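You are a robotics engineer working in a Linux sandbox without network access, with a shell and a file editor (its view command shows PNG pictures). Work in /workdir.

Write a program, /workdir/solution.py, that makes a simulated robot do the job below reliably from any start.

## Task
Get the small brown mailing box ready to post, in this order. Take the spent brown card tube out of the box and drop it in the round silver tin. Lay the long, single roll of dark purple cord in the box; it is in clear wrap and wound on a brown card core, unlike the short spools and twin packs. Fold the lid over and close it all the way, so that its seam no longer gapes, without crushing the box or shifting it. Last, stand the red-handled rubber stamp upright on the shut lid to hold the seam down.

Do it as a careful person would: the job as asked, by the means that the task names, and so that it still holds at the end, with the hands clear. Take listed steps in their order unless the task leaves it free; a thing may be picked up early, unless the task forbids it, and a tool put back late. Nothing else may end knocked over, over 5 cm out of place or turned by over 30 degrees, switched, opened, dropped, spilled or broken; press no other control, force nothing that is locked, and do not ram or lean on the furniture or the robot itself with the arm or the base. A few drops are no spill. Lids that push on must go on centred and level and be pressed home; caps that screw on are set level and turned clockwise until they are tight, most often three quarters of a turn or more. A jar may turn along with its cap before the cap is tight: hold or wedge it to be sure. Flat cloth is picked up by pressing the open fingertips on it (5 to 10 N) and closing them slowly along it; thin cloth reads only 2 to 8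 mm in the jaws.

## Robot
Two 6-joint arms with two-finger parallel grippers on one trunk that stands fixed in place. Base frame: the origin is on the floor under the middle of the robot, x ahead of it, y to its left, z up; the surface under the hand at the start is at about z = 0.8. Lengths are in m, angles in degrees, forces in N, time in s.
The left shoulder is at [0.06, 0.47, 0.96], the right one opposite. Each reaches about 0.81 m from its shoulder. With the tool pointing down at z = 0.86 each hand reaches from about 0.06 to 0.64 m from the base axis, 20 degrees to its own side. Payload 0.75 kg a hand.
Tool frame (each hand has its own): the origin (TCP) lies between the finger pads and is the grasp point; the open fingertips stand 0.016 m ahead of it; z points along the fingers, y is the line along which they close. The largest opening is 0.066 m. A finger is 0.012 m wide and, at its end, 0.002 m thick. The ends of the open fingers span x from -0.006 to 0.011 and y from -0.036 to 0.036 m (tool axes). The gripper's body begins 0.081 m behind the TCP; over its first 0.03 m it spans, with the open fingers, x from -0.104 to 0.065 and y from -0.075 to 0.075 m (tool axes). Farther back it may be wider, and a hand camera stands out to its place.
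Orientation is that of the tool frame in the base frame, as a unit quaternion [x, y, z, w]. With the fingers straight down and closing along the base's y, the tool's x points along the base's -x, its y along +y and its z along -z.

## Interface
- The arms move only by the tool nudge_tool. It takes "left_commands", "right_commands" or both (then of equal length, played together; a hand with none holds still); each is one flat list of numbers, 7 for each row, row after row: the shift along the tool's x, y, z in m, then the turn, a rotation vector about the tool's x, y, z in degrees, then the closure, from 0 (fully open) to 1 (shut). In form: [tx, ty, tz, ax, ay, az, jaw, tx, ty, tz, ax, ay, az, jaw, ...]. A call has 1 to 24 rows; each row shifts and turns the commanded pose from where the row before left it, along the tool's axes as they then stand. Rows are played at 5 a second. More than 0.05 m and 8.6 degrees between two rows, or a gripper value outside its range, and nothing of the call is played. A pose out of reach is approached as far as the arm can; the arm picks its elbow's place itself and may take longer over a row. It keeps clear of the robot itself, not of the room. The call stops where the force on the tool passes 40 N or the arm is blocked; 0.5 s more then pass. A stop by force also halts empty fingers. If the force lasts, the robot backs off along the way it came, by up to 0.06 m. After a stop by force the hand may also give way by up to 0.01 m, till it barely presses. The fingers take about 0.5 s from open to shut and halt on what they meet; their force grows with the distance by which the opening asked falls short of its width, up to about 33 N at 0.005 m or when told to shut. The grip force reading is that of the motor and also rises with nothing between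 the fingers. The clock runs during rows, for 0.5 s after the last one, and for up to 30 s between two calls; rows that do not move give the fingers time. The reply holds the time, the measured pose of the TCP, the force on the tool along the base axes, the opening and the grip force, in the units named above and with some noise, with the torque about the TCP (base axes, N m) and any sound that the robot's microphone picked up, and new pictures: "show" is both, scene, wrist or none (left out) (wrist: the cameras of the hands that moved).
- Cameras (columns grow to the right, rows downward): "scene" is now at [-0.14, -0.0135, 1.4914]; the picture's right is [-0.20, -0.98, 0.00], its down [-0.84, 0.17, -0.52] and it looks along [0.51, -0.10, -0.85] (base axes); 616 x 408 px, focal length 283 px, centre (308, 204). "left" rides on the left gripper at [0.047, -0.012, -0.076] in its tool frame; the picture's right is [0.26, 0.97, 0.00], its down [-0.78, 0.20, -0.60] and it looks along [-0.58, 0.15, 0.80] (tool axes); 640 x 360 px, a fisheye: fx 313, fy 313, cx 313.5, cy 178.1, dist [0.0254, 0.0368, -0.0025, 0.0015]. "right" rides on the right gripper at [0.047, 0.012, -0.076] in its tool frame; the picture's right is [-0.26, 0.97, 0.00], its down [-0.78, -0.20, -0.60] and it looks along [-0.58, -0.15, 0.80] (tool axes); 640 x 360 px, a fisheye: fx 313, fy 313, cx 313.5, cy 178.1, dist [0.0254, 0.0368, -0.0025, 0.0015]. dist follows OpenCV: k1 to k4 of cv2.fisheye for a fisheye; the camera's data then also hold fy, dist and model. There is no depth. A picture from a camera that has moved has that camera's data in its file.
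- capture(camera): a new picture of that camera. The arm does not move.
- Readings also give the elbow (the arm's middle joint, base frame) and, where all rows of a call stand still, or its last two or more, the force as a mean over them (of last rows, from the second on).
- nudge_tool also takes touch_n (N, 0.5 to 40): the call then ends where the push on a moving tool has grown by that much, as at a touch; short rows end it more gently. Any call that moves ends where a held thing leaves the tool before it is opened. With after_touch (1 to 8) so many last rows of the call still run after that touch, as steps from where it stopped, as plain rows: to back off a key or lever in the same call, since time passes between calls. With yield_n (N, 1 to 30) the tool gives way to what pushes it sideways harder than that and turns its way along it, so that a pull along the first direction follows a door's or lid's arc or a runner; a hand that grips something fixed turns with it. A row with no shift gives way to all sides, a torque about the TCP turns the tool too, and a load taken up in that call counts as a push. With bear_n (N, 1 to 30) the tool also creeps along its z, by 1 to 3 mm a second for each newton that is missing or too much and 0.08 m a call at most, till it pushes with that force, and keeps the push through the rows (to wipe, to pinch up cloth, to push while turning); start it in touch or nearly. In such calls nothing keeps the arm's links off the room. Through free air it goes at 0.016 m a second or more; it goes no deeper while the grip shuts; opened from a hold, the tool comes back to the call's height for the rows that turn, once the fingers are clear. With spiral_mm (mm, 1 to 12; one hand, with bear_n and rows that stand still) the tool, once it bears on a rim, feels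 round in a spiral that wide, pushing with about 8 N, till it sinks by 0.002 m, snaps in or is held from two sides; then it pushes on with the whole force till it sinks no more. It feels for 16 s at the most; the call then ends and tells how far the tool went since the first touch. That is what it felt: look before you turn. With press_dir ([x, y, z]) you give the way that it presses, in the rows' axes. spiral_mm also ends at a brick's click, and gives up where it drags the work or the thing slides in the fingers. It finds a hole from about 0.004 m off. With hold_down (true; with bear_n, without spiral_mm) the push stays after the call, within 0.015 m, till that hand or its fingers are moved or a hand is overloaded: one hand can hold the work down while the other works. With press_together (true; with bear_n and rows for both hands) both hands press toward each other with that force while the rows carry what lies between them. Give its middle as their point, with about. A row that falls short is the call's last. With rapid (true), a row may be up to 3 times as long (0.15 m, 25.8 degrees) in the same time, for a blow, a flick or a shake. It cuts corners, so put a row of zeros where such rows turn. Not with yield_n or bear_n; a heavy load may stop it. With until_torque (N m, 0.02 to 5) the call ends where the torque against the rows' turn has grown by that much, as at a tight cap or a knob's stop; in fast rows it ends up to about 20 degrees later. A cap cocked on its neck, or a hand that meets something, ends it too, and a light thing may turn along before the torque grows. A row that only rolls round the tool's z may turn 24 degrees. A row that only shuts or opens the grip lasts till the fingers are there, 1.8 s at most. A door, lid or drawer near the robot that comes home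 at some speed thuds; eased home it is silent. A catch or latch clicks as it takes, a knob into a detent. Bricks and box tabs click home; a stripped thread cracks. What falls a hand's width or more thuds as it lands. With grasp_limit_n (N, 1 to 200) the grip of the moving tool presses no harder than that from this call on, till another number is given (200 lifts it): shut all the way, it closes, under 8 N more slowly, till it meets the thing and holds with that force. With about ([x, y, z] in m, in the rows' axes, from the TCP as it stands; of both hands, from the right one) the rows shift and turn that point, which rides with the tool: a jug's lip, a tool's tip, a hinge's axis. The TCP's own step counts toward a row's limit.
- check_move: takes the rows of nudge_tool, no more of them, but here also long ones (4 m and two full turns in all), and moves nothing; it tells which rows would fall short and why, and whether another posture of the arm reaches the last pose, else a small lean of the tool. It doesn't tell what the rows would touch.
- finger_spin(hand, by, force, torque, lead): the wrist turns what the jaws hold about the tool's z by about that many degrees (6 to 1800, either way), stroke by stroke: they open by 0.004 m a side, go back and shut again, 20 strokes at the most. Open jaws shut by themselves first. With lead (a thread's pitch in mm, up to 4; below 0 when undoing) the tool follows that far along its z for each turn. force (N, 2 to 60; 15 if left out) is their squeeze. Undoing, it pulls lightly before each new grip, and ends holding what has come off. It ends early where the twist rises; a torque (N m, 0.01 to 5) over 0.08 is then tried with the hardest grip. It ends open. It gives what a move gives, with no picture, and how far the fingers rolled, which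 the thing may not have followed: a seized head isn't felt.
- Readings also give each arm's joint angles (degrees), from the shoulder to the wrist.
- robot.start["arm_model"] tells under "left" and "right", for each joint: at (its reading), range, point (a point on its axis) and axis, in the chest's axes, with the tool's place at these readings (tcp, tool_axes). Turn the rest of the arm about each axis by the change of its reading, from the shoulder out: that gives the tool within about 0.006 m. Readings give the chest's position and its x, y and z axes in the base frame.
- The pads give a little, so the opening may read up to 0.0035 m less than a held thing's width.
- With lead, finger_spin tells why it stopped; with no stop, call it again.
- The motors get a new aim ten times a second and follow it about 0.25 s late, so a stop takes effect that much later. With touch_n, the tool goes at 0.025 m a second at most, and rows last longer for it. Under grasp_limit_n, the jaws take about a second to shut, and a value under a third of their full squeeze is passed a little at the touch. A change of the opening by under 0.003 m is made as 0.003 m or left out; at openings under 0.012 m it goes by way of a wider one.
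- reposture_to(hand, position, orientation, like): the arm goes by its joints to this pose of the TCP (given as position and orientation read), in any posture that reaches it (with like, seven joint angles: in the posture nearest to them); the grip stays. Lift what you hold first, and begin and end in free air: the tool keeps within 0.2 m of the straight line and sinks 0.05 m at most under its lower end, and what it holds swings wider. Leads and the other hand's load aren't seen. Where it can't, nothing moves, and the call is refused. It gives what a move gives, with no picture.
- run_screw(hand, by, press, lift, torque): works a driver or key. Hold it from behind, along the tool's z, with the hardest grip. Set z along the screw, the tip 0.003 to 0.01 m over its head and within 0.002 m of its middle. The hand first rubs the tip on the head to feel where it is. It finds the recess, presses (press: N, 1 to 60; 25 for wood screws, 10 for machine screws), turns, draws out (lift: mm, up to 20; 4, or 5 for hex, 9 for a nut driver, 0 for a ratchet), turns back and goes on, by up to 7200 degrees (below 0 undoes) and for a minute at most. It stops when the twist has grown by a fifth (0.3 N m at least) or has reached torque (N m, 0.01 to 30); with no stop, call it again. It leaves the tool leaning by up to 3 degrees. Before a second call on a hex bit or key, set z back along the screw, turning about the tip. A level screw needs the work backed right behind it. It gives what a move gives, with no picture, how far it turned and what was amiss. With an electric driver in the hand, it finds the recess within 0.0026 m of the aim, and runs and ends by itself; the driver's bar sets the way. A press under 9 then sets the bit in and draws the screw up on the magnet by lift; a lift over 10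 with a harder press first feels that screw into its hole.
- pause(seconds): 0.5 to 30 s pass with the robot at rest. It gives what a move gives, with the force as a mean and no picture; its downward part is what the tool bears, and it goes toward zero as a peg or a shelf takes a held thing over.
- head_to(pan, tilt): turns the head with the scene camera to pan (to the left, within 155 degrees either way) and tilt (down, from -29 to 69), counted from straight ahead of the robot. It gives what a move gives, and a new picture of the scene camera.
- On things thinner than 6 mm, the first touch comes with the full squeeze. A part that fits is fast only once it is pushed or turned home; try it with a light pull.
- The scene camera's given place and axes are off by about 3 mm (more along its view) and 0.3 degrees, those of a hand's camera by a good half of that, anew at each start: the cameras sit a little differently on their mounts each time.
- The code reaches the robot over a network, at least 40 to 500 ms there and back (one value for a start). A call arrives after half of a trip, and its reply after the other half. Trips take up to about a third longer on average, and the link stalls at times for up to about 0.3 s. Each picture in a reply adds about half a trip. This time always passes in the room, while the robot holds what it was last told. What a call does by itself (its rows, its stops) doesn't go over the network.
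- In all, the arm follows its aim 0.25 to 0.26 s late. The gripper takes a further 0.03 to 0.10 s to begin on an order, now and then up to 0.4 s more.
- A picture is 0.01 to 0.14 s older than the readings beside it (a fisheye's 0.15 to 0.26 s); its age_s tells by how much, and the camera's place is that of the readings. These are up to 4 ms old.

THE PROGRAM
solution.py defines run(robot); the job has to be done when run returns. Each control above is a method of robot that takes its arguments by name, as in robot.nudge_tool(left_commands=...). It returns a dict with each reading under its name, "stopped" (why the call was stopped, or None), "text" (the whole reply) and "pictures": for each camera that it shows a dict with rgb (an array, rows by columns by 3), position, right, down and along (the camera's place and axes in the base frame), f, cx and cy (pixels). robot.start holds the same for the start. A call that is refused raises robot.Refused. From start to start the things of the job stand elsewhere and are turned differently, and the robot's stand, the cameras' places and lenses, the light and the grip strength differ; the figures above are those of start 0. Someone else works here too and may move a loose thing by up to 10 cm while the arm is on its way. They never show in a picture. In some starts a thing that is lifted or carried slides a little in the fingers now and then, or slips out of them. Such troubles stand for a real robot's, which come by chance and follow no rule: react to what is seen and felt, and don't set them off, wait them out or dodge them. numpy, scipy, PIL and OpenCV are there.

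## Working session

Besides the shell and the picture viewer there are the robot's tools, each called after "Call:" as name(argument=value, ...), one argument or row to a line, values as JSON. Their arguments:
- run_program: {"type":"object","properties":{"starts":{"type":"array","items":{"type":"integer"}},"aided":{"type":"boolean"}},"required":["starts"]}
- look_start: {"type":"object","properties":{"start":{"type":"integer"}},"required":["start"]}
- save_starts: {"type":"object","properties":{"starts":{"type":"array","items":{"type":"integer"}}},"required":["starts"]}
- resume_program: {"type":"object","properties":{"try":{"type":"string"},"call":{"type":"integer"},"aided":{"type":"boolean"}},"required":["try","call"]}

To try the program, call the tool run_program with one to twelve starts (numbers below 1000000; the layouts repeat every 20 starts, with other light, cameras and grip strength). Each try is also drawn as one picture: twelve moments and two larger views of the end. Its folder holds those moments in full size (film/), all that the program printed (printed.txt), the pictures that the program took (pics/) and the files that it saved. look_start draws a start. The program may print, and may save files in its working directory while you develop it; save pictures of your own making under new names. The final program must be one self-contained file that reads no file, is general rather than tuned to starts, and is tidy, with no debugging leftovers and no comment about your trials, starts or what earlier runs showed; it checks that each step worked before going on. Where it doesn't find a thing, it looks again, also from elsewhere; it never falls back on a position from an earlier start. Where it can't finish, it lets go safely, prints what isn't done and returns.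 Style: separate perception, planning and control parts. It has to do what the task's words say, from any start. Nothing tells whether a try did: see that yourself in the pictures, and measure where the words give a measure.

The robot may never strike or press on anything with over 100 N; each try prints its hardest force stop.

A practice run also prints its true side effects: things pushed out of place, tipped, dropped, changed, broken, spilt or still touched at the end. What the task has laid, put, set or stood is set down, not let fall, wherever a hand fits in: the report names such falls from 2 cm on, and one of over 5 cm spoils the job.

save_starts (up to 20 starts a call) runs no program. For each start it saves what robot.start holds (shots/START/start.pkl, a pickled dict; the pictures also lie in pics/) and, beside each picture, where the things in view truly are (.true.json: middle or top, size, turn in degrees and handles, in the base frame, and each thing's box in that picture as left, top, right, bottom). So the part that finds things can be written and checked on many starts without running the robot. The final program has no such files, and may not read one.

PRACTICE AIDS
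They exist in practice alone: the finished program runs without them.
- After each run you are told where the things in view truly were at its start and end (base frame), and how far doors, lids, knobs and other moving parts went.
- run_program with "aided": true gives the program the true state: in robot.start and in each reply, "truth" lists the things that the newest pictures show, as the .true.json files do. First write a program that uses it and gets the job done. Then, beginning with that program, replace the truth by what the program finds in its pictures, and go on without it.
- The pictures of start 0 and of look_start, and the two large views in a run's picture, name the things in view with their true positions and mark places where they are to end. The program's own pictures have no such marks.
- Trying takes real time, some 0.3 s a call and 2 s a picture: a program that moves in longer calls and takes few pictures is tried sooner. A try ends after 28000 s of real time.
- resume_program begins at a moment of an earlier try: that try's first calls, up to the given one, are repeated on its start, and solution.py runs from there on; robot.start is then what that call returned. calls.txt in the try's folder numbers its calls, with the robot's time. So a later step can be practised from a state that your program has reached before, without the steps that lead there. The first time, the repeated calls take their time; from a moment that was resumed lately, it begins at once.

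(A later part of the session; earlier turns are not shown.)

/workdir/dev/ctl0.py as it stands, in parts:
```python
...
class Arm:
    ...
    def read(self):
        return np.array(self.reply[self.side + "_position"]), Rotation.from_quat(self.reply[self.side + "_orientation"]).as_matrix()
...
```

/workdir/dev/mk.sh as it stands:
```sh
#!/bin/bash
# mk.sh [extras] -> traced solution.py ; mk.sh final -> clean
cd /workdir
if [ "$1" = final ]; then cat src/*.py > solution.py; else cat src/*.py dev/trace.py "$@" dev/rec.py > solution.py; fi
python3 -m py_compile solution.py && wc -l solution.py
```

```bash
cd /workdir && cat src/60_job.py
```

```text
# ======================================================================== the job

# How far the joints' offsets may be off: before any look, after one elsewhere, and after one close by.
UNKNOWN = np.array([1.2, 1.2, 1.5, 2.0, 2.0, 3.0])
ROUGH = np.array([0.4, 0.4, 0.4, 1.0, 1.0, 1.0])
FINE = np.array([0.15, 0.15, 0.15, 0.3, 0.3, 0.3])
SEEN = 0.5            # the least rating of a sighting that is believed
SHUT = 2.2            # the most that the lid's angle may measure when it is shut


class Unfinished(Exception):
    """The job can't go on."""


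def in_tin(bench):
    spot = np.r_[bench[Tin].state[:2], TABLE + Tin.FLOOR]
    return Goal(spot, None, np.outer([0.005, 0.011, 0.017, 0.035], UP), TABLE + Tin.HEIGHT, Tin)


def in_box(bench):
    """The hand goes in and out at a slant, to get under the flap of the open lid."""
    position, (ahead, across, _) = bench[Box].pose()[0], bench[Box].pose()[1].T
    return Goal(position + (Box.FLOOR + 0.002) * UP, np.outer([1, -1], across),
                np.outer(np.arange(-0.012, 0.007, 0.002), ahead), TABLE + Box.HEIGHT, Box, UP + 0.3 * ahead)


def on_lid(bench):
    spot = placed(bench[Box].opened(0).lid(), [0.069, 0, 0.001])
    return Goal(spot, UP[None], np.zeros((1, 3)), spot[2], Box)


def arrived(bench, thing, goal):
    """Whether the thing rests, pointing as it should, in or on the goal's landmark."""
    corners, axis = np.concatenate(thing.corners()), thing.pose()[1][:, 2]
    if goal.rim > goal.spot[2]:
        return bench[goal.landmark].inset(corners).min() > -0.006 and corners[:, 2].max() < goal.rim + 0.003
    return np.linalg.norm((thing.middle() - goal.spot)[:2]) < 0.02 and (goal.ways @ axis).max() > 0.98


class Job:
    def __init__(self, robot):
        self.robot, self.bench, self.calibrations = robot, Bench(), {}
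        self.arms = [Arm(robot, side) for side in ("left", "right")]
        self.steps = [("drop the card tube in the tin", lambda: self.deliver(Tube, in_tin)),
                      ("lay the roll of cord in the box", lambda: self.deliver(Roll, in_box)),
                      ("close the lid", self.shut_lid),
                      ("stand the stamp on the lid", lambda: self.deliver(Stamp, on_lid))]

    # ---------------------------------------------------------------- getting about

    def travel(self, arm, goal):
        for other in self.arms:
            if other is not arm and goal is not arm.home:
                self.park(other)
        points, room = hand_points(arm.width(), arm.load), Room(self.bench.blocks(type(arm.load)) + Bench.STOCK)
        for _ in range(3):
            if arm.follow(route(arm.kinematics, arm.pose(), goal, points, room, 0.015 if arm.load else 0.03)):
                return
        raise Unfinished(f"the {arm.side} arm is blocked")

    def park(self, arm):
        if arm.distance(arm.home) > 0.06:
            self.travel(arm, arm.home)

    def nearest_arm(self, point):
        """The arm that holds something or else the one nearest to the point, and easy axes for its tool there."""
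        arm = min(self.arms, key=lambda arm: (not arm.load, np.linalg.norm(point - arm.kinematics.shoulder)))
        return arm, attitude(bearing(point - arm.kinematics.shoulder), 15)

    # ---------------------------------------------------------------- looking

    def look_at(self, arm, point, tool, distance, spread):
        pose = viewpoint(arm, self.bench, point, tool, distance)
        if pose:
            self.travel(arm, pose)
            if not arm.load:
                arm.grip(arm.OPEN)
        return self.look(arm, spread)

    def look(self, arm, spread):
        """The hand's view; it also shows where the hand's load is now."""
        view = arm.look(spread)
        if arm.load:
            sighting = find_in_hand(view, arm.load)
            if sighting.rating > 0.35:
                arm.load = sighting.thing
            self.bench[type(arm.load)] = arm.placed_load()
        return view

    def overview(self, pan=0, tilt=52):
        return View(self.robot.head_to(pan=pan, tilt=tilt)["pictures"]["scene"])

    def further_views(self, near, small):
        """Views from the head, unless the thing is small, and from the hands over all of the bench."""
        for pan, tilt in () if small else ((0, 52), (25, 42), (-25, 42)):
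            for arm in self.arms:
                self.park(arm)
            yield self.overview(pan, tilt)
        spots = [near, *cuboid((0.28, 0.44), np.arange(-0.4, 0.41, 0.16), [TABLE + 0.02])]
        for spot in sorted(spots, key=lambda spot: np.linalg.norm(spot - near)):
            arm, tool = self.nearest_arm(spot)
            if not arm.load:
                yield self.look_at(arm, spot, attitude(heading(tool), -10), 0.28, FINE)

    def search(self, kind):
        """Put the thing on the bench wherever it seems to be, and yield each time, till no view is left."""
        near = self.bench[kind].middle() if kind in self.bench else np.r_[WORK_AREA.mean(0), TABLE]
        for view in self.further_views(near, kind is Tube):
            sighting = find(view, self.bench, kind, near, 1.0)
            if sighting.rating > SEEN:
                self.bench[kind] = sighting.thing
                yield
        raise Unfinished(f"the {kind.NAME} is nowhere to be seen")

    def survey(self):
        for arm in self.arms:
            self.park(arm)
        view, middle = self.overview(), np.r_[WORK_AREA.mean(0), TABLE]
        for kind in (Box, Tin, Stamp, Roll):
            sighting = find(view, self.bench, kind, middle, 1.0)
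            if sighting.rating > SEEN:
                self.bench[kind] = sighting.thing
            else:
                next(self.search(kind))
        self.bench[Tube] = Tube(placed(self.bench[Box].pose(), UP * (Box.FLOOR + Tube.LENGTH / 2)))

    def has_moved(self, kind):
        """Whether the head's camera finds the box or the tin in a new place; if so, the bench is updated."""
        before = self.bench[kind]
        sighting = find(self.overview(), self.bench, kind, before.middle(), 0.03)
        if sighting.rating < SEEN:
            next(self.search(kind))
        elif np.linalg.norm(sighting.thing.corners()[0] - before.corners()[0], axis=1).max() > 0.006:
            self.bench[kind] = before.at(*sighting.thing.pose())
        return self.bench[kind] is not before

    def calibrate(self, arm):
        """Look at the box from the hand and from the head, which gives the arm's offsets and the lid's angle."""
        hints = self.search(Box)
        for _ in range(6):
            point, across = self.bench[Box].middle() + 0.015 * UP, self.bench[Box].pose()[1][:, 1] * -arm.home[0][1]
            view = self.look_at(arm, point, attitude(bearing(across), 20), 0.28, UNKNOWN)
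            if self.has_moved(Box) and np.linalg.norm((self.bench[Box].middle() - point)[:2]) > 0.02:
                continue
            sighting = align(view, self.bench, Box, 0.03, (-8, -4, 0, 4, 8))
            if sighting.rating > SEEN:
                self.bench[Box] = self.bench[Box].opened(sighting.thing.angle)
                arm.offsets = self.calibrations[arm] = sighting.error
                return
            next(hints)
        raise Unfinished("the mailing box can't be made out")

    def still_there(self, arm, view, kind, tolerance):
        """Whether the hand's view shows the thing about where it was; if so, it corrects the arm's offsets."""
        sighting = align(view, self.bench, kind, 0.015)
        there = sighting.rating > SEEN and np.linalg.norm(view.tool(sighting.error)[0] - view.tool()[0]) < tolerance
        if there:
            arm.offsets = view.error = sighting.error
        return there

    def in_place(self, arm, view, kind):
        """Whether the box or the tin is where it was, as the hand's view or else the head shows it."""
        return self.still_there(arm, view, kind, 0.012) or not self.has_moved(kind)

    def inspect(self, arm, kind, tool):
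        """Find a portable thing from close by."""
        hints = self.search(kind)
        while True:
            if arm not in self.calibrations:
                self.calibrate(arm)
            arm.offsets = self.calibrations[arm]
            point = self.bench[kind].middle()
            holder = self.bench.holder(point)
            target = (point + self.bench[holder or kind].middle()) / 2
            view = self.look_at(arm, target, attitude(heading(tool), kind.LEAN), 0.23 if holder is Box else 0.19, ROUGH)
            if holder:
                self.in_place(arm, view, holder)
            view.spread = FINE / 3
            sighting = find(view, self.bench, kind, point, 0.13)
            if sighting.rating > SEEN:
                self.bench[kind] = sighting.thing
                return
            next(hints)
            arm, tool = self.nearest_arm(self.bench[kind].middle())

    # ---------------------------------------------------------------- handling

    def hover(self, arm, kind, pose, opening, tolerance):
        """Go short of the pose and look at the thing from there; returns whether it is still in its place."""
        if arm not in self.calibrations:
            self.calibrate(arm)
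        arm.offsets = self.calibrations[arm]
        arm.grip(opening)
        self.travel(arm, backed(pose, HOVER))
        arm.settle(backed(pose, HOVER), 0.004)
        return self.still_there(arm, self.look(arm, ROUGH), kind, tolerance)

    def pick(self, arm, kind, grasp, misses):
        """Take the thing; returns the width at which the fingers met it, or None if they didn't get it.

        After two misses, it needn't show up in the last look.
        """
        thing = self.bench[kind]
        if not self.hover(arm, kind, grasp, self.bench.opening(thing), 0.008 + 0.003 * misses) and misses < 2:
            return None
        if self.close_in(arm, grasp, thing):
            arm.grip(0, thing.SQUEEZE)
            if arm.holds(thing):
                arm.load, width = in_hand(arm.pose(), thing), arm.width()
                arm.rise(0.025)
                arm.offsets = self.calibrations[arm]
                return width
            arm.grip(self.bench.opening(thing))
        arm.go(backed(grasp, HOVER))
        return None

    def nudge(self, kind):
        """Push the thing into the open with a fingertip; returns whether a hand could get there."""
        plan = plan_nudge(self.arms, self.bench, self.bench[kind])
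        if not plan:
            return False
        arm, pose, shift = plan
        self.hover(arm, kind, pose, 0, 0.01)
        if arm.settle(backed(pose, 0.022)) and arm.go(moved(pose, 0.008 * UP), 0.004, free=False):
            arm.bear_down(0.002, 2)
            arm.push(shift + max(pose[0][2] - arm.pose()[0][2], 0) * UP)
        arm.rise(HOVER, -pose[1][:, 2])
        self.bench[kind] = self.bench[kind].at(*moved(self.bench[kind].pose(), shift / 2))
        return True

    def tip_over(self, arm):
        """Set the roll down in the open, and brush the seam of its wrap down with the tip of an open finger."""
        if not self.put_aside(arm):
            return
        arm.grip(arm.OPEN)
        room, points, tool = Room(self.bench.blocks(Roll) + Bench.STOCK), hand_points(arm.OPEN), arm.pose()[1]
        start = np.r_[arm.pose()[0][:2], TABLE + 2.3 * Roll.RADIUS - lowest_tip(tool, arm.OPEN)], tool
        stroke = max(np.outer([0.08, -0.08], unit(tool[:, 1] * [1, 1, 0])),
                     key=lambda stroke: room.clearance(moved(start, stroke), points) - 0.01 * stroke[0])
        if room.clearance(moved(start, stroke), points) > 0.005 and arm.settle(start):
            arm.push(stroke)
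        arm.rise(HOVER)
        self.bench[Roll] = self.bench[Roll].at(*moved(self.bench[Roll].pose(), stroke / 2))

    def close_in(self, arm, grasp, thing):
        """Bring the open fingers to the grasp; where that is low over the floor, they go down to touch it."""
        if not arm.settle(backed(grasp, HOVER / 2 + 0.005)):
            return False
        floor = float(self.bench.floor(thing.middle(), type(thing)))
        low = grasp[0][2] + lowest_tip(grasp[1], arm.width()) < floor + 0.012
        if low and (floor == TABLE or isinstance(thing, Roll)):
            return arm.go(moved(grasp, 0.008 * UP)) and arm.feel_floor(floor)
        return arm.settle(grasp)

    def put(self, arm, goal_on, tool):
        """Set the load down at the goal and let go of it; returns whether that could be done."""
        kind = type(arm.load)
        for _ in range(5):
            goal, room = goal_on(self.bench), Room(self.bench.blocks(kind))
            _, release = plan_release(arm, room, arm.load, goal, arm.span(), tool)
            if not release:
                return False
            if kind is Roll:
                self.turn_load(arm, room, release[1])
            self.travel(arm, over_rim(release, arm.load, goal))
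            view, tool = self.look(arm, ROUGH), release[1]
            if goal.landmark and not self.in_place(arm, view, goal.landmark):
                continue
            _, release = plan_release(arm, room, arm.load, goal, arm.span(), tool)
            if release and degrees_between(tool, release[1]) < 12 and self.lower(arm, release, goal):
                self.leave(arm, goal.rim - goal.spot[2] + 0.04, goal.exit)
                return True
        return False

    def leave(self, arm, height, way):
        """Let go of the load, and take the hand away from it."""
        self.bench[type(arm.load)] = arm.placed_load()
        arm.let_go()
        arm.rise(height, way)

    def set_down(self, arm):
        """Set the load down on whatever is right under it."""
        point = arm.placed_load().middle()
        for depth in np.arange(point[2] - self.bench.floor(point, type(arm.load)), 0, -0.06):
            arm.bear_down(depth, 3)
        self.leave(arm, HOVER, -arm.pose()[1][:, 2])

    def turn_load(self, arm, room, tool):
        """Turn a long load on the spot if there is room, so that it passes over the box's wall end on."""
        turned = arm.pose()[0], tool
        if (degrees_between(arm.pose()[1], tool) > 30 and arm.kinematics.strain(turned) < 12
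                and not room.risk([turned], hand_points(arm.width(), arm.load), 0.015)):
            self.travel(arm, turned)

    def lower(self, arm, release, goal):
        """Bring the load down to the release; if it meets something on the way, go back up."""
        hover = over_rim(release, arm.load, goal)
        done = arm.settle(hover, 0.005) and arm.settle(moved(hover, -0.012 * goal.exit))
        if goal.rim > goal.spot[2]:
            done = done and arm.go(release, 0.005, free=False)
        elif done:
            arm.bear_down(arm.pose()[0][2] - release[0][2] + 0.008, 3)
        if done and (arm.pose()[0][2] - release[0][2] < 0.015 or not goal.landmark):
            return True
        arm.go(hover)
        return False

    def put_aside(self, arm):
        """Set the load down on a bare spot of the bench; returns False if it had to be set down where it was."""
        thing = arm.placed_load()
        ways = np.array([sign * axes[:, 2] for _, axes in thing.STANCES for sign in (1, -1)])
        tilts = abs(ways[:, 2] - thing.axes[2, 2])
        for spot in itertools.islice(free_spots(self.bench, type(thing), thing.middle()), 4):
            if self.put(arm, lambda bench: on_bench(spot, ways[tilts < tilts.min() + 0.01]), arm.pose()[1]):
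                return True
        self.set_down(arm)
        return False

    def note_slip(self, arm):
        """Expect the load on whatever is under the hand, and take the hand away; returns how far the load fell."""
        kind, point = type(arm.load), arm.placed_load().middle()
        height, axes = kind.STANCES[0]
        self.bench[kind], arm.load = kind(np.r_[point[:2], self.bench.floor(point, kind) + height], axes), None
        arm.rise(0.05)
        return point[2] - self.bench[kind].middle()[2]

    # ---------------------------------------------------------------- the steps

    def deliver(self, kind, goal_on):
        """Bring a thing to its goal, from wherever it is or gets to, till a look shows it set down there."""
        room = Room(self.bench.blocks(kind))
        holds = plan_holds(self.arms, self.bench, room, self.bench[kind])
        plan = plan_transfer(holds, room, self.bench[kind], goal_on(self.bench))
        arm, tool = (plan.arm, plan.grasp[1]) if plan.arm else self.nearest_arm(self.bench[kind].middle())
        misses, fallen, tumbled = 0, False, False
        for tries in range(16):
            if tries and not arrived(self.bench, self.bench[kind], goal_on(self.bench)):
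                for container in (Box, Tin):
                    self.has_moved(container)
            self.inspect(arm, kind, tool)
            goal = goal_on(self.bench)
            there = arrived(self.bench, self.bench[kind], goal)
            if there and not (fallen and tries < 10):
                return
            plan = (plan_lift if there else plan_move)(self.arms, self.bench, self.bench[kind], goal)
            if not plan.arm or misses > 2:
                if not self.nudge(kind) and not there:
                    break
                misses, tumbled = 0, True
                continue
            arm, tool = plan.arm, plan.grasp[1]
            try:
                width = self.pick(arm, kind, plan.grasp, misses)
                if not width:
                    misses += 1
                    continue
                on_edge = tumbled and width < kind.ON_EDGE
                misses, fallen, tumbled, tool = 0, False, False, plan.release[1]
                if on_edge:
                    self.tip_over(arm)
                elif there:
                    self.set_down(arm)
                elif not self.put(arm, goal_on if plan.goal is goal else lambda bench: plan.goal, tool):
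                    self.put_aside(arm)
            except Slipped:
                fallen, tumbled = self.note_slip(arm) > 0.02 and kind is not Tube, True
        raise Unfinished(f"the {kind.NAME} would not get to its place")

    def shut_lid(self):
        """Fold the lid over with a fingertip and press it home, till a look shows it shut."""
        for force in (4, 6, 8):
            arm, stroke = plan_fold(self.arms, self.bench)
            if not arm:
                raise Unfinished("no hand can get at the lid")
            arm.grip(0, 5)
            self.travel(arm, stroke[0])
            if arm.follow(stroke, free=False):
                arm.bear_down(0.006, force)
            self.bench[Box] = self.bench[Box].opened(0)
            arm.rise(0.04)
            self.calibrate(arm)
            from_head = find(self.overview(), self.bench, Box, self.bench[Box].middle(), 0.01).thing
            if (self.bench[Box].angle + from_head.angle) / 2 < SHUT:
                return
        raise Unfinished("the lid would not shut")

    def do(self):
        self.survey()
        while self.steps:
            self.steps[0][1]()
            self.steps.pop(0)

    def withdraw(self):
        """Leave both hands empty and clear of the things."""
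        for arm in self.arms:
            try:
                if arm.load:
                    self.put_aside(arm)
            except Slipped:
                self.note_slip(arm)
            except Unfinished:
                self.set_down(arm)
        for arm in self.arms:
            self.park(arm)


def run(robot):
    job = Job(robot)
    for stage in (job.do, job.withdraw):
        try:
            stage()
        except (Unfinished, Slipped, robot.Refused) as trouble:
            print(f"Stopped: {trouble}.")
    print("Not done: " + "; ".join(name for name, _ in job.steps) + "." if job.steps else "The box is ready to post.")
```

```bash
cd /workdir && bash dev/mk.sh final && python3 - <<'E'
import ast,collections,re
src=open('solution.py').read()
t=ast.parse(src)
names=collections.Counter(re.findall(r'[A-Za-z_]\w*',src))
defs=set()
for n in ast.walk(t):
    if isinstance(n,(ast.FunctionDef,ast.ClassDef)): defs.add(n.name)
    if isinstance(n,ast.Name) and isinstance(n.ctx,ast.Store): defs.add(n.id)
    if isinstance(n,ast.Attribute) and isinstance(n.ctx,ast.Store): defs.add(n.attr)
    if isinstance(n,ast.arg): defs.add(n.arg)
loads=collections.Counter()
for n in ast.walk(t):
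    if isinstance(n,ast.Name) and isinstance(n.ctx,ast.Load): loads[n.id]+=1
    if isinstance(n,ast.Attribute) and isinstance(n.ctx,ast.Load): loads[n.attr]+=1
print([d for d in defs if not loads[d]])
# unused locals / args per function
for f in ast.walk(t):
    if isinstance(f,ast.FunctionDef):
        st={n.id for n in ast.walk(f) if isinstance(n,ast.Name) and isinstance(n.ctx,ast.Store)}|{a.arg for a in f.args.args}
        ld={n.id for n in ast.walk(f) if isinstance(n,ast.Name) and isinstance(n.ctx,ast.Load)}
        u=st-ld-{'_','self'}
        if u: print(f.name,u)
print(max(map(len,src.splitlines())))
E
grep -n -i -E 'start [0-9]|trial run|earlier run|debug|TODO|truth|open\(' solution.py
```

```text
1699 solution.py
['_', 'run']
doubts {'error'}
120
```

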